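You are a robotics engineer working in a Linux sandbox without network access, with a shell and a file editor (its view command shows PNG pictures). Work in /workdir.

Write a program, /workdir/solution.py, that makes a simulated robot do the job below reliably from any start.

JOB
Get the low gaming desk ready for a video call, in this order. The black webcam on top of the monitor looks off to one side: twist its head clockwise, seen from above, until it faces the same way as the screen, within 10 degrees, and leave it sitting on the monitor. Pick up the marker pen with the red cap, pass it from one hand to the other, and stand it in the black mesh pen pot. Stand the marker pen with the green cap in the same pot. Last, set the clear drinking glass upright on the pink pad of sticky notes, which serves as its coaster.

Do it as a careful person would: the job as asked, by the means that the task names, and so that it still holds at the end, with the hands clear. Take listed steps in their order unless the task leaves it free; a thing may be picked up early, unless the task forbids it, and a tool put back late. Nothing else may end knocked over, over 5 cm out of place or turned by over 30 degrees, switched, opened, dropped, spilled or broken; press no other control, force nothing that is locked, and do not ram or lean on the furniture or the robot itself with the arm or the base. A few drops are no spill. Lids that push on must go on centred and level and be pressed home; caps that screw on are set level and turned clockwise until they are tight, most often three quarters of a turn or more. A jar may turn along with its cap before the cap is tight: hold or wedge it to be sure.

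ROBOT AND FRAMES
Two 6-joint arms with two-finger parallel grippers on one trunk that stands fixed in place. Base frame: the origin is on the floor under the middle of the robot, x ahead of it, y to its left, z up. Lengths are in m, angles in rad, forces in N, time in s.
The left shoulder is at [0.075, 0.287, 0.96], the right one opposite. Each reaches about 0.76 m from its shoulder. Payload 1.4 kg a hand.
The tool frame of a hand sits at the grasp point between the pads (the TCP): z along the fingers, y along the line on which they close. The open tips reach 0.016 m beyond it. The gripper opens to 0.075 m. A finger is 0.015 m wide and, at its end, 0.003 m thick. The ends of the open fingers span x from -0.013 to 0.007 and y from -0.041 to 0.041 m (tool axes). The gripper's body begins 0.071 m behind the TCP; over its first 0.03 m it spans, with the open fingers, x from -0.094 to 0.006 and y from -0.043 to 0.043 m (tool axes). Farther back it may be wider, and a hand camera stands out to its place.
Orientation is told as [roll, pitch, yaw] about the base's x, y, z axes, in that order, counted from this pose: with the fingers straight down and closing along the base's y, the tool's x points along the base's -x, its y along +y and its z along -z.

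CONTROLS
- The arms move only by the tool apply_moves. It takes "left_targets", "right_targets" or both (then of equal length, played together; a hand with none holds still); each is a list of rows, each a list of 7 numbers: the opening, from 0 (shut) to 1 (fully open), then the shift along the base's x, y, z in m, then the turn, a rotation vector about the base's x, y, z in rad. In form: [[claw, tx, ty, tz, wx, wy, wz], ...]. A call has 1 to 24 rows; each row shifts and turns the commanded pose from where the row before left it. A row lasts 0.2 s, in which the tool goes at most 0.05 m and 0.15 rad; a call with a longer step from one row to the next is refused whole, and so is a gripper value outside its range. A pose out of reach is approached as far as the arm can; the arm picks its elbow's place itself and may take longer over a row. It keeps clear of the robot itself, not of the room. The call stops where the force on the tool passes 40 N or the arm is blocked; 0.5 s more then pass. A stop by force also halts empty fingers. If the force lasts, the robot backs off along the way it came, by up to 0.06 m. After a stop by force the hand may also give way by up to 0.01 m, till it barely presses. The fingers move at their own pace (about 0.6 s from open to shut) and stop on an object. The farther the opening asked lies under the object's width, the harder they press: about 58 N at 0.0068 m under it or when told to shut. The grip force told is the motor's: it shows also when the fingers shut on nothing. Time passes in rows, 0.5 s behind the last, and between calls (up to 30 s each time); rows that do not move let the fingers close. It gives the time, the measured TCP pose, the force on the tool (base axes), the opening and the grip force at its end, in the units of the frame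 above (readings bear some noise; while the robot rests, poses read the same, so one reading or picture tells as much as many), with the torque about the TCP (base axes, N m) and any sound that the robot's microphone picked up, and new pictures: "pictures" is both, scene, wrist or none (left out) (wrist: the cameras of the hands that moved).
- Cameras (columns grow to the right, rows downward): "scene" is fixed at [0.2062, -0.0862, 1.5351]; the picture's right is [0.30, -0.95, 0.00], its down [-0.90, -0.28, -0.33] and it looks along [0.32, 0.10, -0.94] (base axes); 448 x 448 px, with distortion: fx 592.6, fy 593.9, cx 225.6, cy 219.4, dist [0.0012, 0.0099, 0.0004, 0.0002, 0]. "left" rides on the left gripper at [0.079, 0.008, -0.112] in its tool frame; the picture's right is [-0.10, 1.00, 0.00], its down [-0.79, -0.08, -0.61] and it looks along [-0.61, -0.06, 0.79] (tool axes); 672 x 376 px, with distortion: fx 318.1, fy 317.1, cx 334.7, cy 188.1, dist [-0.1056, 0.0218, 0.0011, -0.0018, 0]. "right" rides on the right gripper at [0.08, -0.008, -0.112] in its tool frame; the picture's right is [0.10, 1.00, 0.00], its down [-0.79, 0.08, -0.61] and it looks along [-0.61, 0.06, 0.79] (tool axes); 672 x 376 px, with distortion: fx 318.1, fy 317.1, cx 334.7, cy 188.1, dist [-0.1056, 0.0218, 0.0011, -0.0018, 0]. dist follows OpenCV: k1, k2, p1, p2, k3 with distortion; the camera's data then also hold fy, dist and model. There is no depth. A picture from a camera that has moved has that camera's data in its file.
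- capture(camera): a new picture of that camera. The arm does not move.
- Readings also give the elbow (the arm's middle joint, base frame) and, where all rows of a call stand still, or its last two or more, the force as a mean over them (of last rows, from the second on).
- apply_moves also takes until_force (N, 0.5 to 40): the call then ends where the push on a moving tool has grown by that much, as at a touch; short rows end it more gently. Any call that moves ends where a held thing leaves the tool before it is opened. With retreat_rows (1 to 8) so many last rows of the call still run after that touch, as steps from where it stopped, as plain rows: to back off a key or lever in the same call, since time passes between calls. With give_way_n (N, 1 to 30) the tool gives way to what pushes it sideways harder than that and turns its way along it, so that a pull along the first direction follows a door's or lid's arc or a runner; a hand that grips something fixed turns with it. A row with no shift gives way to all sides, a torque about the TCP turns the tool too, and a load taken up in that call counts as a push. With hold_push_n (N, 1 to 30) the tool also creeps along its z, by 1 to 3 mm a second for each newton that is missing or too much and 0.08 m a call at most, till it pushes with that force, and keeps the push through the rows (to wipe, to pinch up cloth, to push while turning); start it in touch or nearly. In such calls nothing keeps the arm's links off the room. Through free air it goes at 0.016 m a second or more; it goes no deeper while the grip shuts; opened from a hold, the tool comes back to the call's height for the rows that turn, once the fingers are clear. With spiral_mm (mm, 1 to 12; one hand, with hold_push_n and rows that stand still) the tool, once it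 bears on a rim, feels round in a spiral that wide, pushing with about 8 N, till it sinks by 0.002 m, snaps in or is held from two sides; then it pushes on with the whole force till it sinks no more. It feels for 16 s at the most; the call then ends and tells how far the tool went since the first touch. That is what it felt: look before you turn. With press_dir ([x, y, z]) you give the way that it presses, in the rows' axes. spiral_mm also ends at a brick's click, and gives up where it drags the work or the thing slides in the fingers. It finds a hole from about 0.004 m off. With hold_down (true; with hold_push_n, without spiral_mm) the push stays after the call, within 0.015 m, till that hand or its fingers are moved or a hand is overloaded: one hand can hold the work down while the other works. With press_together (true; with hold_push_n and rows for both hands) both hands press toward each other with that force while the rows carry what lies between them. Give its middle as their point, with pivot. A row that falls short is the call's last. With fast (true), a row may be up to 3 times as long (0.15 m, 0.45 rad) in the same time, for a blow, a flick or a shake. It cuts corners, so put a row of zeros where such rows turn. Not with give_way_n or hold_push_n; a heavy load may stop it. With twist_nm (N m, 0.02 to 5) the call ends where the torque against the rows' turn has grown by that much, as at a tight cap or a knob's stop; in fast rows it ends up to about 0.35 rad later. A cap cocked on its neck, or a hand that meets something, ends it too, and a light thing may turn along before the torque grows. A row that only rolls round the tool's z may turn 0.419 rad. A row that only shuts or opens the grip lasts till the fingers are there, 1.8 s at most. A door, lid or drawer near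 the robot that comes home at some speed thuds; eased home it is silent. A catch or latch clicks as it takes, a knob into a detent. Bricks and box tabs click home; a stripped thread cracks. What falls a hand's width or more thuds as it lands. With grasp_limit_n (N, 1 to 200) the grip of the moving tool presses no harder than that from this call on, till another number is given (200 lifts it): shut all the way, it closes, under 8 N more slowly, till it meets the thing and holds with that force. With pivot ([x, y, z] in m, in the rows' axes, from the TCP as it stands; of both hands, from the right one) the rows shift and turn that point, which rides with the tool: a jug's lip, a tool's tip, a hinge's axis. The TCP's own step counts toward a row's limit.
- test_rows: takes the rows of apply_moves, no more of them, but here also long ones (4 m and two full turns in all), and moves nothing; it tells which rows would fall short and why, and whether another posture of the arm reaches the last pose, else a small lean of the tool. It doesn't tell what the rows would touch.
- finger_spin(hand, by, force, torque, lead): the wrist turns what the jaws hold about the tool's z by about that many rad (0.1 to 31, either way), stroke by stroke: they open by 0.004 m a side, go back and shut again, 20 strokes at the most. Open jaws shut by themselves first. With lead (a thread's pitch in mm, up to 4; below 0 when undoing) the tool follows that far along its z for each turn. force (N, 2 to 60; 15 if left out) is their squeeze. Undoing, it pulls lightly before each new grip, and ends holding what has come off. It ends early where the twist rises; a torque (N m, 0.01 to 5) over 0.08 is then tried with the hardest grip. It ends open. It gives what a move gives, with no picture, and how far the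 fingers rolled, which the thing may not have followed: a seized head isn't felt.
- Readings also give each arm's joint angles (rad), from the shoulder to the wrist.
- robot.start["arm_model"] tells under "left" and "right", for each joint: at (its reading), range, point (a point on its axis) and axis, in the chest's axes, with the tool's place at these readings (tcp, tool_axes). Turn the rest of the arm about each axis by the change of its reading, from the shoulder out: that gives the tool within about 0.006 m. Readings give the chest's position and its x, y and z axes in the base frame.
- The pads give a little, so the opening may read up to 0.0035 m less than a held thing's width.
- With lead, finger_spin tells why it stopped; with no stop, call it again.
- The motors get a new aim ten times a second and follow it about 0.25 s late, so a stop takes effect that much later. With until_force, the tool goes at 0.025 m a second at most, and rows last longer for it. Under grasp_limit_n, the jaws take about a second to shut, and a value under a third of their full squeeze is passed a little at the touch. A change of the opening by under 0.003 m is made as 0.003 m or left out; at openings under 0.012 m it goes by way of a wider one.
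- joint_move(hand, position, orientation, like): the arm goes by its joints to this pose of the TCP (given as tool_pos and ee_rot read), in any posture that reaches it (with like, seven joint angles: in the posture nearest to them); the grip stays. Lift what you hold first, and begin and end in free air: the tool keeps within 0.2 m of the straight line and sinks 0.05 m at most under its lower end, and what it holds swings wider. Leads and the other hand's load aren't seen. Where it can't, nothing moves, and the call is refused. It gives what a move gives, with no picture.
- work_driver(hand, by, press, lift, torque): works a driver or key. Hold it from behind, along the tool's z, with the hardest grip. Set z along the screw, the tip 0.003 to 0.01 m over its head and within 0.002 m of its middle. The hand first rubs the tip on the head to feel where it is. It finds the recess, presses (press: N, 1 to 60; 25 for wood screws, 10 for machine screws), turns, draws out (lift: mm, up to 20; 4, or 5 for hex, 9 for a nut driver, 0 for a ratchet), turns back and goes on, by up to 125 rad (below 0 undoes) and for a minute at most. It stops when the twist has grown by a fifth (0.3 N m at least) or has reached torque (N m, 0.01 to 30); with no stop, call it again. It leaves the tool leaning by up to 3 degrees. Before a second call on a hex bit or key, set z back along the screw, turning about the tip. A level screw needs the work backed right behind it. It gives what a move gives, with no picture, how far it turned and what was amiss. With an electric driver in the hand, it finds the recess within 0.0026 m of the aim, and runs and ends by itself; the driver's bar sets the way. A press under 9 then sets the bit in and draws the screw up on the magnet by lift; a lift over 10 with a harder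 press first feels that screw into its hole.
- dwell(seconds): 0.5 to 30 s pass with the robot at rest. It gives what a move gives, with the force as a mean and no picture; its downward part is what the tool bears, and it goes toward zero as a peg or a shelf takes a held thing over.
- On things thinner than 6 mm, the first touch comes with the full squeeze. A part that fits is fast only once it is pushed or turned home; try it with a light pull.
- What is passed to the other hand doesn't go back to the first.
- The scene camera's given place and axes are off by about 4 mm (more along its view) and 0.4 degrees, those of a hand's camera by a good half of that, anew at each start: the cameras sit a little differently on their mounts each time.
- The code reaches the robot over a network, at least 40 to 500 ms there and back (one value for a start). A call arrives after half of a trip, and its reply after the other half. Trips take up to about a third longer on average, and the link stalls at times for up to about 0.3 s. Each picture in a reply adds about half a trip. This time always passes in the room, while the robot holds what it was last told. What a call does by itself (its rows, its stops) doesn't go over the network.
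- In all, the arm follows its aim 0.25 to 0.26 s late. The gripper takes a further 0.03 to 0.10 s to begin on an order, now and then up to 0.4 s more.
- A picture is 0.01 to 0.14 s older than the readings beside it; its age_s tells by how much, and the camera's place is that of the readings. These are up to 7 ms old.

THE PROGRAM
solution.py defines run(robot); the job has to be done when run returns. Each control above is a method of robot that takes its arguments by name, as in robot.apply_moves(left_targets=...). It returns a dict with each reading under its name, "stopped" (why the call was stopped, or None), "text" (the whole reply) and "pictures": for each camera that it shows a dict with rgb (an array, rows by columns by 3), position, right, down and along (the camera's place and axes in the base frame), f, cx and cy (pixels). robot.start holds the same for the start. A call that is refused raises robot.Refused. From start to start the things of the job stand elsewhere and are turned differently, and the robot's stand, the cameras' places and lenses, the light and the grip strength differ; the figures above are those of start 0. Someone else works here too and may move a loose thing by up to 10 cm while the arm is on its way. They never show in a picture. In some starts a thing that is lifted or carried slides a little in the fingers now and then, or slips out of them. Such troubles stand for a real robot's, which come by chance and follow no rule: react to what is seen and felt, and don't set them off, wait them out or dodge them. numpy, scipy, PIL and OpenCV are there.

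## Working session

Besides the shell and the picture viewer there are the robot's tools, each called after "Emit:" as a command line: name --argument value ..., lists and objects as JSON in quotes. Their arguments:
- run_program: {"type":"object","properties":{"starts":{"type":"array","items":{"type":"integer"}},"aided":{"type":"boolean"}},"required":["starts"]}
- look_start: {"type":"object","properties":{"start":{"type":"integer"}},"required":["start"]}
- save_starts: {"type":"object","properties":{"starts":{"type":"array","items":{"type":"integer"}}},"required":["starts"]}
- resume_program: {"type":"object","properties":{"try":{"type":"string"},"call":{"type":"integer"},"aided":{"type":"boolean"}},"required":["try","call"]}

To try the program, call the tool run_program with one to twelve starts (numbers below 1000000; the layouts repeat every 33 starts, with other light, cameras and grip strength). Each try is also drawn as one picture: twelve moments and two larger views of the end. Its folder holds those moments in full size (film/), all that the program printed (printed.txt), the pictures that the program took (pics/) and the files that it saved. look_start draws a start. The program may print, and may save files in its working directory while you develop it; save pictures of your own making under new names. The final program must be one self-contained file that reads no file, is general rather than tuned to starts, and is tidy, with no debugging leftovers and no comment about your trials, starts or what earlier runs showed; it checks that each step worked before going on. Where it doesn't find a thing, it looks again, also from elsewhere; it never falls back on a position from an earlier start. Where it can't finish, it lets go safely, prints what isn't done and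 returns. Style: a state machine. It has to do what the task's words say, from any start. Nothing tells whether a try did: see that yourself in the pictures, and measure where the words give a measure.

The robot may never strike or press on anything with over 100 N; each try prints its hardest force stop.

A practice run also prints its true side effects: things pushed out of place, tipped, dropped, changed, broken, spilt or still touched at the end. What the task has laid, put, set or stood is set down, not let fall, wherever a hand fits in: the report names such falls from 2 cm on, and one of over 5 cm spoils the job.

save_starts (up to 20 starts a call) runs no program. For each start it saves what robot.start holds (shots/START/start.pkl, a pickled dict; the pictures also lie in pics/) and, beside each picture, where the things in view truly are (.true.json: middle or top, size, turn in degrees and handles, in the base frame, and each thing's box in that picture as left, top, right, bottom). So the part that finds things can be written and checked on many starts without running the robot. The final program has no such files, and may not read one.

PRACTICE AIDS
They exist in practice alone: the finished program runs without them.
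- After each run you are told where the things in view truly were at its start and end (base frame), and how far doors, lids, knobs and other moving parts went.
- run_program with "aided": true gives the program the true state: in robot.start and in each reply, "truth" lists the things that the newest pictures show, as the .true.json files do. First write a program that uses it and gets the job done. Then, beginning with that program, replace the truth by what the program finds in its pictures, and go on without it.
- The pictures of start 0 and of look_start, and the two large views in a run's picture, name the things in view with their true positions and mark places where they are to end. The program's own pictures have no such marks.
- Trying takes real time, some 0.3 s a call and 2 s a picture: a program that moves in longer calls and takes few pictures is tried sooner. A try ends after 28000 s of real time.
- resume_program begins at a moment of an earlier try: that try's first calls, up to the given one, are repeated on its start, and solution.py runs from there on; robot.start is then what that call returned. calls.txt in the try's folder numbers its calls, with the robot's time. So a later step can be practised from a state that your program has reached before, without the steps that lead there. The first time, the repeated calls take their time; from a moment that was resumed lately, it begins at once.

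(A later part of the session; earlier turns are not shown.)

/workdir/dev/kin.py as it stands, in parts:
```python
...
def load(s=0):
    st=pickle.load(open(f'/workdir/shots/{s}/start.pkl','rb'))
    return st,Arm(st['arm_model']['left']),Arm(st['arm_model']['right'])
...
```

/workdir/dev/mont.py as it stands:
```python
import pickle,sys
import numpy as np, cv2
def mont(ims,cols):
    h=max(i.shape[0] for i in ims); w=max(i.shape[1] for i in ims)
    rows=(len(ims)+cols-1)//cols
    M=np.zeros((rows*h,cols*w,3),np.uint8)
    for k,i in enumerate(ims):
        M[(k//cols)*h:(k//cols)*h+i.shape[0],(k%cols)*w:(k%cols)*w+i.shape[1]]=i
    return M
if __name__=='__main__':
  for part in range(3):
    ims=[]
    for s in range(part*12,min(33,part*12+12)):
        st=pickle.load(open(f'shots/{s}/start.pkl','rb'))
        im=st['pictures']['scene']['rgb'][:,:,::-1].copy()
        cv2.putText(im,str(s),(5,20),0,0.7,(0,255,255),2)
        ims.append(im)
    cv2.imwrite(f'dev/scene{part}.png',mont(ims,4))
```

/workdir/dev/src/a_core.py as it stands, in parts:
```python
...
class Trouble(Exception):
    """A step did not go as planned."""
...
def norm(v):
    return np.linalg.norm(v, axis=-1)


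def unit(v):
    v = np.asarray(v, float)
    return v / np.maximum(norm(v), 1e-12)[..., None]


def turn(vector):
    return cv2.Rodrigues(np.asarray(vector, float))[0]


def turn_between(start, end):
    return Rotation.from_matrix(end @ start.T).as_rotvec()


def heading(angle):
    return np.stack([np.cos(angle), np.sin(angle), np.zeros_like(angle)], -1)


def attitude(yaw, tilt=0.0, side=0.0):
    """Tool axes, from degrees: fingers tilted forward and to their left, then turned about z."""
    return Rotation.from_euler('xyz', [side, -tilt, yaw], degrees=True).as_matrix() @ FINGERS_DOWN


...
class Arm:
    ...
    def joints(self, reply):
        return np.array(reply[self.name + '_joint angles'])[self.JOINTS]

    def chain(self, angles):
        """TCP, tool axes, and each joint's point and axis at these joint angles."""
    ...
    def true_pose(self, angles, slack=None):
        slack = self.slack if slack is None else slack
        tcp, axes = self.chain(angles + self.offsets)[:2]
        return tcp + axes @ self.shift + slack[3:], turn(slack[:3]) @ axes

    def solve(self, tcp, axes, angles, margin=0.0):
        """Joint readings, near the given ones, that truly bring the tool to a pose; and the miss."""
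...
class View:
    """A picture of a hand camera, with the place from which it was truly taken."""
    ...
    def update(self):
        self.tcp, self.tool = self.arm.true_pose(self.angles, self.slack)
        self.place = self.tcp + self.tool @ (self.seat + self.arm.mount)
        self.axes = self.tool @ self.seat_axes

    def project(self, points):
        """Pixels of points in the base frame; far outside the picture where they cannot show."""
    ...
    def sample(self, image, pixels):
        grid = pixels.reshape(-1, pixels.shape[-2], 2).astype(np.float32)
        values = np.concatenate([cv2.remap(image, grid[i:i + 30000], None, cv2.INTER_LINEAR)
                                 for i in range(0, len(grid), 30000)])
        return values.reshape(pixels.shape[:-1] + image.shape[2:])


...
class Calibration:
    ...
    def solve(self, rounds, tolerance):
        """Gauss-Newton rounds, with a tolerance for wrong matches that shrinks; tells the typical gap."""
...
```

View /workdir/dev/a.png

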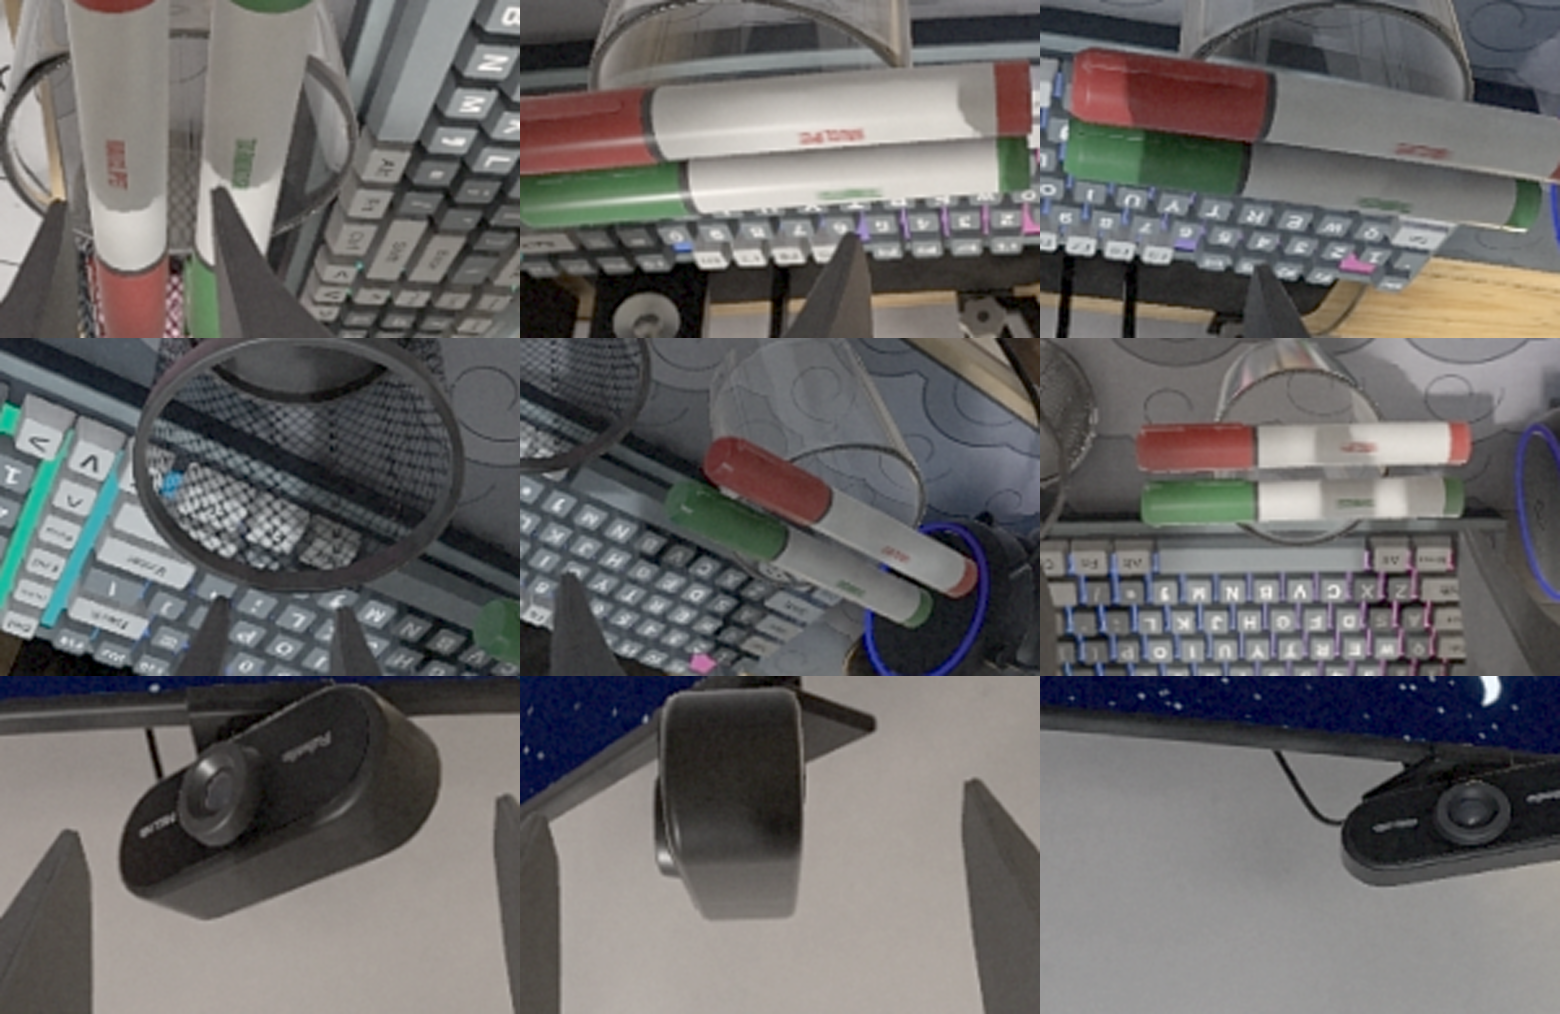

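```bash
cd /workdir/dev; cat > src/b_find.py <<'E'


# ---------------------------------------------------------------- what the pictures show

def ramp(values, low, high):
    return np.clip((values - low) / (high - low), 0, 1)


def shares(rgb):
    """The shares of red, green and blue in each pixel."""
    rgb = cv2.GaussianBlur(rgb, (0, 0), 0.6) + 0.015
    return np.moveaxis(rgb / rgb.sum(2, keepdims=True), 2, 0)


def red(rgb):
    r, g, b = shares(rgb)
    return ramp(r - np.maximum(g, b), 0.12, 0.3) * ramp(np.abs(g - b), 0.11, 0.06)


def green(rgb):
    r, g, b = shares(rgb)
    return ramp(g - np.maximum(r, b), 0.05, 0.16) * ramp(b - r, 0.16, 0.1)


def pink(rgb):
    r, g, b = shares(rgb)
    return ramp(r - g, 0.03, 0.06) * ramp(r - g, 0.22, 0.17) * ramp(b - g, -0.005, 0.012) \
        * ramp(r - b, -0.01, 0.01) * ramp(rgb.mean(2), 0.12, 0.25)


def white(rgb):
    return ramp(np.ptp(shares(rgb), axis=0), 0.16, 0.09) * ramp(rgb.mean(2), 0.08, 0.25)


def brightness(rgb):
    return np.log(cv2.GaussianBlur(rgb.mean(2), (0, 0), 0.7) + 0.03)


def edges(rgb):
    """The direction of each edge as a vector at twice its angle, of length near 1 where it is clear."""
    level = cv2.GaussianBlur(np.sqrt(rgb + 0.01), (0, 0), 0.7)
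    du, dv = (cv2.Sobel(level, cv2.CV_32F, *order, scale=1 / 8) for order in ((1, 0), (0, 1)))
    uu, uv, vv = (cv2.GaussianBlur(product.mean(2), (0, 0), 0.7) for product in (du * du, du * dv, dv * dv))
    size = np.sqrt(uu + vv + 1e-9)
    return np.dstack([vv - uu, -2 * uv]) / (size * (size + 0.012))[..., None]


def colour_at(view, kind, points):
    return view.sample(view.map(kind), view.project(points))


def edge_at(view, points, tangents):
    """From -1 to 1: whether the picture has an edge that runs along the tangent at each point."""
    pixels = view.project(points)
    du, dv = np.moveaxis(unit(view.project(points + 0.001 * tangents) - pixels), -1, 0)
    seen = view.sample(view.map(edges), pixels)
    return seen[..., 0] * (du * du - dv * dv) + seen[..., 1] * 2 * du * dv


# ---------------------------------------------------------------- shapes of the things
# Each function rates an array of guesses against one picture: 0 for no likeness, near 1 at best.

PAD_SIDE, PAD_HEIGHT = 0.076, 0.010
POT_RADIUS, POT_HEIGHT, POT_DEPTH = 0.040, 0.098, 0.091
GLASS_RADIUS, GLASS_HEIGHT = 0.039, 0.092
PEN_LENGTH, PEN_RADIUS, CAP_LENGTH, PLUG_LENGTH = 0.135, 0.0087, 0.046, 0.006
HEAD_LENGTH, HEAD_HEIGHT, HEAD_DEPTH = 0.090, 0.034, 0.026


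def rate_pad(view, guesses):
    """Guesses: the middle of the pad's top, and its yaw."""
    normals = heading(guesses[:, 3, None] + np.repeat(np.arange(4), 12) * np.pi / 2)
    tangents = np.cross(UP, normals)
    border = guesses[:, None, :3] + PAD_SIDE / 2 * (normals + np.tile(np.linspace(-0.9, 0.9, 12), 4)[:, None] * tangents)
    facing = np.sum((view.place - border) * normals, -1) > 0
    outline = border - PAD_HEIGHT * facing[..., None] * UP
    inside = np.mean([colour_at(view, pink, border - depth * normals) for depth in (0.002, 0.008, 0.02)], 0)
    outside = colour_at(view, pink, outline + 0.002 * normals)
    return np.mean(inside * (0.6 + 0.4 * edge_at(view, border, tangents)) - 0.5 * outside, 1)


def rate_circles(view, guesses, circles):
    """Guesses: the middle of a rim; circles: the radius of each of its edges and their height over it."""
    normals = heading(np.arange(72) * np.pi / 36)
    return np.mean([edge_at(view, guesses[:, None, :3] + radius * normals + rise * UP, np.cross(UP, normals)).mean(1)
                    for radius, rise in circles], 0)


def rate_pot(view, guesses):
    return rate_circles(view, guesses, [(POT_RADIUS, -0.002), (POT_RADIUS - 0.0035, -0.002)])


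def rate_glass(view, guesses):
    return rate_circles(view, guesses, [(GLASS_RADIUS + 0.001, -0.001), (GLASS_RADIUS - 0.001, -0.001)])


def pen_axis(guesses):
    """Toward the cap; from the guesses' yaw and slope."""
    return heading(guesses[..., 3]) * np.cos(guesses[..., 4, None]) + UP * np.sin(guesses[..., 4, None])


def rate_pen(view, guesses, colour):
    """Guesses: the pen's middle, and the yaw and slope toward its cap."""
    along = np.linspace(-PEN_LENGTH / 2 + 0.002, PEN_LENGTH / 2 - 0.002, 44)
    cap = ramp(along, PEN_LENGTH / 2 - CAP_LENGTH, PEN_LENGTH / 2 - CAP_LENGTH + 0.001)
    barrel = (1 - cap) * (along > PLUG_LENGTH - PEN_LENGTH / 2)
    axis = pen_axis(guesses)[:, None]
    line = guesses[:, None, :3] + along[:, None] * axis
    side = PEN_RADIUS * unit(np.cross(axis, view.place - line))
    front = np.cross(side, axis)
    skin = [line + 0.8 * front + sign * 0.6 * side for sign in (-1, 1)]
    coloured, pale = (np.mean([colour_at(view, kind, points) for points in skin], 0) for kind in (colour, white))
    spill = np.mean([colour_at(view, colour, line + sign * 1.3 * side) for sign in (-1, 1)], 0)
    outline = np.mean([edge_at(view, line + sign * side, axis) for sign in (-1, 1)], 0)
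    return np.mean((1 - barrel) * (coloured - 0.5 * spill) + barrel * (0.4 * pale - coloured) + 0.6 * outline, 1)


def head_outline():
    """Points round the face of the webcam's head, and their normals, as (along, up)."""
    straight, radius = (HEAD_LENGTH - HEAD_HEIGHT) / 2, HEAD_HEIGHT / 2
    angles = np.r_[np.linspace(-1.5, 1.5, 16), [np.pi / 2] * 16]
    normals = np.c_[np.cos(angles), np.sin(angles)]
    points = np.c_[straight * np.r_[np.ones(16), np.linspace(0.95, -0.95, 16)], np.zeros(32)] + radius * normals
    return np.r_[points, -points], np.r_[normals, -normals]


def rate_head(view, guesses, upward):
    """Guesses: the middle of the webcam's head, and the yaw of the way to its back."""
    along = unit(np.cross(upward, heading(guesses[:, 3])))
    back, face = np.cross(along, upward)[:, None], np.stack([along, np.broadcast_to(upward, along.shape)], 1)
    points, normals = (part @ face for part in head_outline())
    points = points + guesses[:, None, :3]
    total = 0
    for sign in (-1, 1):
        rim = points + sign * HEAD_DEPTH / 2 * back
        sight = unit(view.place - rim)
        sees_face, sees_side = sign * np.sum(sight * back, -1), np.sum(sight * normals, -1)
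        outward = unit(normals * np.abs(sees_face)[..., None] + sign * back * np.abs(sees_side)[..., None])
        step = 0.005 * norm(view.place - rim)[..., None] * outward
        outer, inner = view.project(rim + step), view.project(rim - step)
        seen = (view.sample(view.clear, outer) > 0.99) & (view.sample(view.clear, inner) > 0.99)
        contrast = view.sample(view.map(brightness), outer) - view.sample(view.map(brightness), inner)
        total += np.mean(np.tanh(1.5 * contrast) * seen * (sees_face * sees_side < 0), 1)
    return total


# ---------------------------------------------------------------- fitting shapes to pictures

def grid(*ranges):
    return np.stack(np.meshgrid(*ranges, indexing='ij'), -1).reshape(-1, len(ranges))


def rate(shape, views, guesses, *details):
    guesses = np.atleast_2d(guesses)
    return np.concatenate([np.mean([shape(view, guesses[i:i + 2000], *details) for view in views], 0)
                           for i in range(0, len(guesses), 2000)])


def climb(score, start, spread, rounds=14):
    """The best guess near a start, by drawing ever closer round the best ones; and its score."""
    draws, spread = np.random.default_rng(0), np.asarray(spread, float)
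    middle, shape = np.array(start, float), np.eye(len(spread))
    for _ in range(rounds):
        steps = draws.standard_normal((40, len(spread))) @ np.linalg.cholesky(shape).T
        steps = np.r_[steps, -steps]
        best = steps[np.argsort(-score(middle + steps * spread))[:12]]
        middle += best.mean(0) * spread
        shape = 0.4 * shape + 0.6 * best.T @ best / len(best) + 1e-9 * np.eye(len(spread))
    return middle, score(middle[None])[0]


def search(score, seeds, spread, tries=4):
    """Climbs from the best few of the seeds that lie apart."""
    values, found = score(seeds), []
    for _ in range(tries):
        if np.isfinite(values.max()):
            seed = seeds[values.argmax()]
            found.append(climb(score, seed, spread))
            values[np.all(np.abs(seeds - seed) <= 2.5 * np.asarray(spread), 1)] = -np.inf
    return max(found, key=lambda fit: fit[1])
E
cat > t3.py <<'E'
exec(open('off.py').read().split("if __name__")[0])
D=pickle.load(open('v005.pkl','rb'))
def dots(im,v,P,s,o,c=(0,255,255)):
    for u in v.project(P.reshape(-1,3)): cv2.circle(im,tuple(((u-o+.5)*s-.5).round().astype(int).tolist()),1,c,-1)
g=globals()
for k,(V,th) in D.items():
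    G=np.array(th['tumbler']['centre']);P=np.array(th['pen pot']['centre'])+[0,0,0.049];W=np.array(th['webcam head']['centre']);N=np.array(th['sticky notes']['centre'])+[0,0,.005]
    up=unit([0.05,0,1])
    vs=[V[t] for t in('calR','web_far','web_near','web_pre','web_pre2')]
    def sc(q):
        out=[]
        for r in q:
            g['HEAD_LENGTH'],g['HEAD_HEIGHT'],g['HEAD_DEPTH']=r[4:]
            out.append(rate(rate_head,vs,r[:4],up)[0])
        return np.array(out)
    g['HEAD_LENGTH'],g['HEAD_HEIGHT'],g['HEAD_DEPTH']=.09,.034,.026
    f,s0=search(lambda q:rate(rate_head,vs,q,up),grid(*[W[i]+np.arange(-.016,.017,.004) for i in range(3)],[0.7]),[.003]*3+[.1])
    f,s=climb(sc,np.r_[f,.09,.034,.026],[.002]*3+[.05]+[.002]*3,22)
    print(k,'head',(f[:3]-W)*1000,np.degrees(f[3]).round(1),f[4:]*1000,round(s0,2),round(s,2))
    for name,c,tags in(('pot',P,('pot_far','pot_near','pad_far','glassR','overview')),('glass',G+[0,0,.046],('pen_far','pen_mid','glassL','glassR','pot_near','overview'))):
        vs=[V[t] for t in tags]
        f,s=search(lambda q:rate(g['rate_'+name],vs,q),grid(*[c[i]+np.arange(-.016,.017,.002) for i in range(3)]),[.002]*3)
        print('   ',name,(f-c)*1000,round(s,2),'r-profile',np.array([rate(rate_circles,vs,f,[(r,-.001)])[0] for r in np.arange(.034,.0435,.001)]).round(2).tolist())
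    vs=[V[t] for t in('overview','pot_far')]
    f,s=climb(lambda q:rate(rate_pad,vs,q),np.r_[N,0],[.008]*3+[.1],20); print('    pad',(f[:3]-N)*1000,np.degrees(f[3]).round(),th['sticky notes']['yaw'],round(s,2))
    vs=[V[t] for t in('overview','pen_far','pen_mid','glassL','glassR','pot_far')]
    for col,dx in((red,-.012),(green,.012)):
        c=G+[dx,0,.055]
        f,s=climb(lambda q:rate(rate_pen,vs,q,col),np.r_[c,-np.pi/2,0],[.005]*3+[.05,.03],20); print('    pen',(f[:3]-c)*1000,np.degrees(f[3:]),round(s,2))
E
time python3 t3.py
```

```text
13 head [-11.8  -6.3   1. ] 38.8 [93.3 33.6 24. ] 0.52 0.64
    pot [-20.8  -3.6   0.7] 0.43 r-profile [0.12, 0.16, 0.22, 0.33, 0.45, 0.53, 0.57, 0.51, 0.36, 0.21]
    glass [-17.   -2.2  -0. ] 0.3 r-profile [0.07, 0.12, 0.2, 0.26, 0.3, 0.32, 0.29, 0.23, 0.15, 0.07]
    pad [-23.1  -2.2   3.1] -1.0 -90.0 0.55
    pen [-14.6  -0.4  -1.2] [-91.4  -0.2] 0.78
    pen [-14.2  -0.7  -0. ] [-91.   -0.3] 0.65
2 head [-2.5  6.7 -1.5] 41.3 [90.  32.5 24.2] 0.5 0.58
    pot [-8.6  3.   0.3] 0.41 r-profile [0.12, 0.16, 0.25, 0.38, 0.46, 0.5, 0.48, 0.35, 0.21, 0.08]
    glass [-8.4  3.6 -1.2] 0.31 r-profile [0.05, 0.1, 0.18, 0.27, 0.31, 0.31, 0.3, 0.25, 0.16, 0.08]
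    pad [-8.1  4.5  1.7] 0.0 -90.0 0.45
    pen [-6.8  3.5 -2. ] [-89.3   0.3] 0.99
    pen [-7.5  3.8 -0.1] [-90.3   1.1] 0.76
20 head [-11.8   3.4  -2.2] 40.4 [94.1 33.3 24.9] 0.55 0.61
    pot [-17.2   1.1   0.4] 0.44 r-profile [0.15, 0.19, 0.26, 0.39, 0.46, 0.52, 0.53, 0.42, 0.27, 0.13]
    glass [-15.8   2.3  -2.1] 0.3 r-profile [0.08, 0.13, 0.2, 0.26, 0.31, 0.31, 0.29, 0.23, 0.16, 0.1]
    pad [-16.5   2.9  -0.1] -0.0 -90.0 0.48
    pen [-13.7   3.6  -3.4] [-90.1  -0.1] 0.87
    pen [-13.7   3.3  -2.4] [-89.5   0.3] 0.72
22 head [-1.2 10.  -1.3] 40.8 [91.6 31.7 24.4] 0.49 0.63
    pot [-7.3  4.5 -2.1] 0.46 r-profile [0.14, 0.2, 0.3, 0.42, 0.51, 0.56, 0.55, 0.43, 0.26, 0.1]
    glass [-7.7  4.8 -1.7] 0.3 r-profile [0.05, 0.1, 0.18, 0.26, 0.31, 0.31, 0.29, 0.23, 0.14, 0.06]
    pad [-9.6  7.2  4.8] 0.0 -90.0 0.5
    pen [-5.6  4.8 -2.8] [-89.5   0.1] 0.97
    pen [-5.5  5.8 -1.7] [-89.2   0.8] 0.78
27 head [-12.9   0.8  -2. ] 40.4 [90.6 32.  24.6] 0.48 0.61
    pot [-19.8   0.2   1.3] 0.48 r-profile [0.12, 0.18, 0.31, 0.46, 0.54, 0.58, 0.53, 0.36, 0.19, 0.06]
    glass [-18.7  -1.8   1.2] 0.32 r-profile [0.05, 0.09, 0.16, 0.27, 0.33, 0.32, 0.3, 0.25, 0.15, 0.06]
    pad [-23.3   2.4   6.4] 0.0 -90.0 0.59
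    pen [-17.2  -0.9  -0.2] [-90.    0.4] 1.0
    pen [ -0.9   0.1 -11.1] [-93.1   3.2] 0.6
4 head [ 3.2 -7.  -3.3] 39.5 [92.8 33.2 24.9] 0.56 0.61
    pot [-6.5 -3.8 -6.1] 0.27 r-profile [0.12, 0.15, 0.19, 0.23, 0.27, 0.3, 0.32, 0.32, 0.29, 0.24]
    glass [-2.9 -5.8 -4.3] 0.19 r-profile [0.04, 0.09, 0.14, 0.17, 0.19, 0.19, 0.18, 0.16, 0.14, 0.1]
    pad [-8.  -2.4  0.9] -1.0 -90.0 0.59
    pen [-2.  -4.3 -3.4] [-90.7  -3.9] 0.52
    pen [-0.7 -3.4 -3.8] [-91.5  -3.8] 0.48
5 head [-5.1 13.5  0.1] 42.0 [93.6 33.1 24.2] 0.53 0.63
    pot [-7.5  6.6  3.4] 0.42 r-profile [0.11, 0.16, 0.26, 0.39, 0.47, 0.51, 0.48, 0.37, 0.22, 0.11]
    glass [-10.2   6.7   1.9] 0.31 r-profile [0.06, 0.11, 0.18, 0.26, 0.32, 0.32, 0.29, 0.25, 0.17, 0.08]
    pad [-6.2  6.3  3.8] 2.0 -90.0 0.44
    pen [-8.6  7.2  1.1] [-88.3   0.1] 0.99
    pen [-8.4  7.3  1.2] [-88.7   1.5] 0.74
8 head [-5.3  2.6 -0.5] 40.6 [95.1 33.  24.9] 0.57 0.63
    pot [-9.   0.7  1.5] 0.39 r-profile [0.15, 0.18, 0.24, 0.32, 0.41, 0.49, 0.48, 0.37, 0.25, 0.15]
    glass [-7.5  2.5 -0.7] 0.28 r-profile [0.05, 0.11, 0.19, 0.25, 0.29, 0.29, 0.28, 0.24, 0.18, 0.11]
    pad [-8.   2.7  0.1] -1.0 -90.0 0.46
    pen [-6.   3.3 -1.9] [-90.   -0.2] 0.75
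    pen [-5.8  2.7 -3.1] [-89.8  -1.2] 0.59
real	0m50.640s
user	0m48.788s
sys	0m2.210s
```

```bash
cd /workdir/dev; sed -i 's/HEAD_LENGTH, HEAD_HEIGHT, HEAD_DEPTH = .*/HEAD_LENGTH, HEAD_HEIGHT, HEAD_DEPTH = 0.093, 0.033, 0.0245/' src/b_find.py
cat > src/c_move.py <<'E'


# ---------------------------------------------------------------- moving

class Hand:
    """Moves one arm to true poses and takes its pictures."""

    def __init__(self, name, job):
        self.name, self.job = name, job
        self.arm = Arm(name, job.robot.start)
        self.opening = self.width
        self.aim = self.read_pose()     # the commanded pose, in the terms of the readings
        self.bias = np.zeros(6)         # what is added to a goal because the soft joints stop short of it

    @property
    def width(self):
        return self.job.reply[self.name + '_width']

    @property
    def angles(self):
        return self.arm.joints(self.job.reply)

    def read_pose(self):
        return self.arm.chain(self.angles)[:2]

    def pose(self):
        return self.arm.true_pose(self.angles)

    def reaches(self, tcp, axes, margin=0.02):
        return self.arm.solve(tcp, axes, self.angles, margin)[1] < 0.0005

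    def play(self, aims, pace=(0.03, 0.12), **options):
        """Leads the commanded pose through some aims, easing in and out; tells why it stopped, if it did."""
        poses = [self.aim] + aims
        legs = np.array([np.r_[b[0] - a[0], turn_between(a[1], b[1])] for a, b in zip(poses, poses[1:])])
        marks = np.r_[0, np.cumsum(np.maximum(norm(legs[:, :3]) / pace[0], norm(legs[:, 3:]) / pace[1]) + 1e-9)]
        count = int(np.ceil(marks[-1])) + (2 if marks[-1] > 0.5 else 0)
        speeds = np.minimum(np.minimum(np.arange(count), np.arange(count)[::-1]) + 1, 3)
        rows = []
        for mark in np.cumsum(speeds) / speeds.sum() * marks[-1]:
            leg = min(np.searchsorted(marks, mark), len(legs)) - 1
            step = legs[leg] * (mark - marks[leg]) / (marks[leg + 1] - marks[leg])
            aim = poses[leg][0] + step[:3], turn(step[3:]) @ poses[leg][1]
            rows.append([self.opening / FULL_OPENING, *(aim[0] - self.aim[0]), *turn_between(self.aim[1], aim[1])])
            self.aim = aim
        for part in np.array_split(np.array(rows), (count + 23) // 24):
            reply = self.job.reply = self.job.robot.apply_moves(**{self.name + '_targets': part.tolist()}, **options)
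            cause = reply['stopped'] or next((key for key in reply if 'out of reach' in key), None)
            if cause:
                self.aim, self.bias = self.read_pose(), np.zeros(6)
                return cause
        return None

    def aims_for(self, goals):
        aims, angles = [], self.angles
        for tcp, axes in goals:
            angles = self.arm.solve(tcp + self.bias[:3], turn(self.bias[3:]) @ axes, angles, 0.002)[0]
            aims.append(self.arm.chain(angles)[:2])
        return aims

    def follow(self, goals, pace=(0.03, 0.12), **options):
        cause = self.play(self.aims_for(goals), pace, **options)
        if cause:
            raise Trouble(f'the {self.name} hand was stopped on its way ({cause})')

    def move(self, *goals, pace=(0.03, 0.12)):
        """A plain move through free air, which may end some millimetres off."""
        self.bias = np.zeros(6)
        self.follow(goals, pace)

    def miss(self, tcp, axes):
        at, at_axes = self.pose()
        return np.r_[tcp - at, turn_between(at_axes, axes)]

    def learn(self, tcp, axes, gain=0.8):
        """Takes what the hand still misses of a goal into the bias."""
        self.bias = np.clip(self.bias + gain * self.miss(tcp, axes), [-0.015] * 3 + [-0.06] * 3, [0.015] * 3 + [0.06] * 3)

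    def settle(self, tcp, axes, tolerance=0.001, tries=6):
        """Works off what the joints' friction has left between the hand and a goal close by."""
        for _ in range(tries):
            miss = self.miss(tcp, axes)
            if norm(miss[:3]) < tolerance and norm(miss[3:]) < 15 * tolerance:
                break
            self.learn(tcp, axes)
            self.follow([(tcp, axes)], (0.004, 0.03))

    def creep(self, start, end, axes, steps, pace=(0.005, 0.04)):
        """Goes along a line in steps, and mends the miss of each step in the next."""
        for k in range(1, steps + 1):
            goal = start + (end - start) * k / steps
            self.follow([(goal, axes)], pace)
            self.learn(goal, axes, 0.7)

    def grip(self, opening, force=None):
        """Sets the jaws' opening, with a limit to their squeeze, and waits till they are there."""
        self.opening = float(np.clip(opening, 0, FULL_OPENING))
        rows = [[self.opening / FULL_OPENING, 0, 0, 0, 0, 0, 0]] * 3
        options = {} if force is None else {'grasp_limit_n': force}
        self.job.reply = self.job.robot.apply_moves(**{self.name + '_targets': rows}, **options)

    def picture(self):
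        taken = self.job.robot.capture(camera=self.name)
        return View(self.arm, {**self.job.reply, **taken})

    def look(self):
        """A picture that is tied to the earlier ones, which also tells where the hand truly is."""
        view = self.picture()
        self.job.calibration.add(view)
        self.job.calibration.solve(6, 0.012)
        view.update()
        self.arm.slack = view.slack
        return view
E
cat > harness.py <<'E'


# ================================================================ development harness
import pickle, traceback, time
np.set_printoptions(precision=1, suppress=True, linewidth=170)
LOG = []
NOTES = []
def note(*a):
    NOTES.append(' '.join(str(x) for x in a))
class Spy:
    def __init__(s, robot):
        s._r = robot; s.start = robot.start; s.Refused = robot.Refused; s.tag = ''
        LOG.append(('start', 'start', {}, robot.start))
    def __getattr__(s, name):
        f = getattr(s._r, name)
        def call(**kw):
            r = f(**kw); LOG.append((s.tag, name, kw, r)); return r
        return call
def truth():
    th = {}
    for _, _, _, r in LOG:
        pens = []
        for t in r.get('truth', None) or []:
            if t['name'] == 'marker pen': pens.append(t)
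            else: th[t['name']] = t
        if len(pens) == 2: th['pens'] = pens
    return th
def run(robot):
    spy = Spy(robot)
    try:
        main(spy)
    except Exception:
        print(traceback.format_exc()[-700:])
    finally:
        pickle.dump(LOG, open('log.pkl', 'wb')); open('notes.txt', 'w').write('\n'.join(NOTES) + '\n')
E
cat > build.sh <<'E'
#!/bin/bash
# usage: build.sh [experiment files...]   (no args: the final program)
cd /workdir/dev
if [ $# -eq 0 ]; then cat src/*.py > ../solution.py; else cat src/*.py harness.py "$@" > ../solution.py; fi
python3 -m py_compile ../solution.py && rm -rf ../__pycache__
E
chmod +x build.sh
cat > x1.py <<'E'
class J: pass
SURVEY = [((0.41, 0.17, 0.87), (-10, 45, 0)), ((0.37, 0.08, 0.80), (10, 8, 10)), ((0.40, 0.22, 0.80), (-55, 20, 0)), ((0.35, 0.10, 0.65), (-5, -10, 0)),
          ((0.33, 0.06, 0.56), (15, 30, 0)), ((0.34, 0.22, 0.58), (-45, 20, 0)), ((0.33, 0.12, 0.54), (-90, 15, 0)), ((0.37, 0.12, 0.60), (-75, 60, 0))]
def main(robot):
    j = J(); j.robot = robot; j.reply = robot.start
    L, R = Hand('left', j), Hand('right', j)
    park = {L: (np.array([0.34, 0.26, 0.86]), attitude(0)), R: (np.array([0.34, -0.33, 0.86]), attitude(0))}
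    L.move((np.array([0.34, 0.26, 0.95]), attitude(0)))
    for h, s in ((R, -1), (L, 1)):
        for k, (p, a) in enumerate(SURVEY):
            robot.tag = f'{h.name[0]}{k}'
            h.opening = FULL_OPENING if k == 0 else 0.002
            try: h.move((np.array([p[0], s * p[1] - (0.07 if s < 0 else 0), p[2]]), attitude(s * a[0], a[1], s * a[2])))
            except Trouble as e: print(robot.tag, e)
            h.picture()
        robot.tag = 'park'
        try: h.move((np.array([0.36, s * 0.24, 0.66]), attitude(-s * 30, 20)), park[h])
        except Trouble as e: print(robot.tag, e)
    print(list(LOG[-2][3])[:8])
E
./build.sh x1.py; python3 - <<'E'
exec(open('/workdir/dev/off.py').read().split("if __name__")[0]); exec(open('/workdir/dev/x1.py').read())
st=pickle.load(open('/workdir/shots/0/start.pkl','rb'))
for n,s in(('left',1),('right',-1)):
    a=Arm(n,st); q=a.rest
    for p,r in SURVEY:
        q,e=a.solve(np.array([p[0], s * p[1] - (0.07 if s < 0 else 0), p[2]]), attitude(s * r[0], r[1], s * r[2]),q); print(n,np.degrees(q),round(e,4))
E
```

```text
left [ 23.5   3.4 137.4  -5.   99.5   9.6] 0.0
left [ 36.1  41.2  90.1  50.5 102.7  47. ] 0.0
left [ 11.5  23.2 119.9  22.1  76.4 -41.7] 0.0
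left [29.7 65.9 86.3 36.9 85.8 24.3] 0.0
left [ 48.   71.2 111.1 -17.  116.5  59.5] 0.0
left [ 14.4  64.4 129.9 -31.7  80.  -29.1] 0.0
left [ 33.6  73.7 111.  -13.1  77.5 -55.5] 0.0
left [ 12.6  74.9 127.  -60.7  39.9 -43.8] 0.0
right [  9.6  -0.9 142.   -6.1  89.7  -0.3] 0.0
right [ 27.5  33.7 103.1  43.1 102.8  38.2] 0.0
right [ -0.5  22.5 120.6  25.2  73.6 -53.8] 0.0
right [20.6 61.9 96.5 31.3 87.3 15.4] 0.0
right [ 38.7  70.5 123.9 -33.2 113.8  49.7] 0.0
right [ -0.2  64.2 131.2 -29.7  76.  -43.4] 0.0
right [ 22.1  72.9 118.2 -16.9  76.1 -67.2] 0.0
right [ -1.6  72.1 126.3 -40.2  32.6 -64.6] 0.0
```

Emit:
run_program --starts '[2,4]' --aided true

```text
start 2: the program ran to its end; ended at 0 s after 1 calls; force stops 0; side effects: none; picture: runs/006_start2/film.png
truly, at the start (base frame, m): webcam head middle [0.613, 0.096, 0.739], turned to 40.0 degrees (shut -60.0, open 60.0); marker pen middle [0.393, 0.09, 0.409], turned -90.0 degrees; pen pot middle [0.395, -0.037, 0.357], turned 178.0 degrees; marker pen middle [0.417, 0.09, 0.409], turned -90.0 degrees; tumbler middle [0.405, 0.09, 0.354], turned -90.0 degrees; sticky notes middle [0.405, -0.145, 0.313], turned -90.0 degrees; webcam middle [0.619, 0.096, 0.695], turned -90.0 degrees
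truly, at the end (base frame, m): webcam head middle [0.613, 0.096, 0.739], turned to 40.0 degrees (shut -60.0, open 60.0); marker pen middle [0.393, 0.09, 0.409], turned -90.0 degrees; pen pot middle [0.395, -0.037, 0.357], turned 178.0 degrees; marker pen middle [0.417, 0.09, 0.409], turned -90.0 degrees; tumbler middle [0.405, 0.09, 0.354], turned -90.0 degrees; sticky notes middle [0.405, -0.145, 0.313], turned -90.0 degrees; webcam middle [0.619, 0.096, 0.695], turned -90.0 degrees
truly, parts that move: webcam head turns from -60 (shut) to 60 (open) degrees: 40 at the start, 40 to 40 on the way, 40 at the end
tion.py", line 553, in follow
    cause = self.play(self.aims_for(goals), pace, **options)
  File "solution.py", line 538, in play
    reply = self.job.reply = self.job.robot.apply_moves(**{self.name + '_targets': part.tolist()}, **options)
                             ~~~~~~~~~~~~~~~~~~~~~~~~~~^^^^^^^^^^^^^^^^^^^^^^^^^^^^^^^^^^^^^^^^^^^^^^^^^^^^^^
  File "solution.py", line 621, in call
    r = f(**kw); LOG.append((s.tag, name, kw, r)); return r
           ~~~~~~~~~~~~^^
Refused: 1.0013333333333334 is not a number from 0 to 1

start 4: the program ran to its end; ended at 60 s after 35 calls; force stops 0; side effects: none; picture: runs/006_start4/film.png
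truly, at the start (base frame, m): webcam head middle [0.513, -0.004, 0.739], turned to 40.0 degrees (shut -60.0, open 60.0); marker pen middle [0.293, -0.01, 0.409], turned -90.0 degrees; pen pot middle [0.295, -0.14, 0.357], turned -88.0 degrees; marker pen middle [0.317, -0.01, 0.409], turned -90.0 degrees; tumbler middle [0.305, -0.01, 0.354], turned -90.0 degrees; sticky notes middle [0.305, -0.245, 0.313], turned -90.0 degrees; webcam middle [0.519, -0.004, 0.695], turned -90.0 degrees; monitor screen middle [0.511, -0.061, 0.524], turned to -0.0 degrees (shut -4.0, open 15.0)
truly, at the end (base frame, m): webcam head middle [0.513, -0.004, 0.739], turned to 40.0 degrees (shut -60.0, open 60.0); marker pen middle [0.293, -0.01, 0.409], turned -90.0 degrees; pen pot middle [0.295, -0.14, 0.357], turned -88.0 degrees; marker pen middle [0.317, -0.01, 0.409], turned -90.0 degrees; tumbler middle [0.305, -0.01, 0.354], turned -90.0 degrees; sticky notes middle [0.305, -0.245, 0.313], turned -90.0 degrees; webcam middle [0.519, -0.004, 0.695], turned -90.0 degrees
truly, parts that move: webcam head turns from -60 (shut) to 60 (open) degrees: 40 at the start, 40 to 40 on the way, 40 at the end; monitor screen turns from -4 (shut) to 15 (open) degrees: -0 at the start, -0 to -0 on the way, -0 at the end; back arrow key slides from 0 (shut) to 4 (open) mm: -0 at the start, -0 to -0 on the way, -0 at the end; down arrow key slides from 0 (shut) to 4 (open) mm: -0 at the start, -0 to -0 on the way, -0 at the end; up arrow key slides from 0 (shut) to 4 (open) mm: -0 at the start, -0 to -0 on the way, -0 at the end; second control key slides from 0 (shut) to 4 (open) mm: -0 at the start, -0 to -0 on the way, -0 at the end; second shift key slides from 0 (shut) to 4 (open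) mm: -0 at the start, -0 to -0 on the way, -0 at the end; forward arrow key slides from 0 (shut) to 4 (open) mm: -0 at the start, -0 to -0 on the way, -0 at the end
['stopped', 'text', 'taken', 'truth', 'pictures']
```

```bash
cd /workdir/dev; sed -i 's/        self.opening = self.width$/        self.opening = float(np.clip(self.width, 0, FULL_OPENING))/' src/c_move.py; ./build.sh x1.py
cat > w.py <<'E'
import sys,cv2,numpy as np,pickle,glob,fnmatch
sys.path.insert(0,'/workdir/dev')
from mont import mont
def pics(pattern,tags):
    for d in sorted(sum([glob.glob('/workdir/runs/'+p) for p in pattern.split(',')],[])):
        log=pickle.load(open(d+'/log.pkl','rb'))
        for i,(tag,name,kw,r) in enumerate(log):
            if any(fnmatch.fnmatch(tag,t) or t==str(i) for t in tags):
                for c,p in (r.get('pictures') or {}).items():
                    yield d.split('/')[-1],f'{i} {tag}',c,p
if __name__=='__main__':
    out,cols,sc,g,pattern,tags=sys.argv[1],int(sys.argv[2]),float(sys.argv[3]),float(sys.argv[4]),sys.argv[5],sys.argv[6].split(',')
    crop=[int(v) for v in sys.argv[7].split(',')] if len(sys.argv)>7 else None
    ims=[]
    for d,tag,c,p in pics(pattern,tags):
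        im=p['rgb'][:,:,::-1]
        if crop: im=im[crop[1]:crop[3],crop[0]:crop[2]]
        im=(255*(im/255.)**g).astype(np.uint8)
        im=cv2.resize(im,None,fx=sc,fy=sc,interpolation=cv2.INTER_CUBIC if sc>1 else cv2.INTER_AREA)
        cv2.putText(im,d[9:]+': '+tag,(5,15),0,0.45,(0,255,255),1); ims.append(im)
    cv2.imwrite(out,mont(ims,cols))
E
python3 w.py a.png 4 0.6 0.8 006_start4 'l*,r*'
```

```text
(no output)
```

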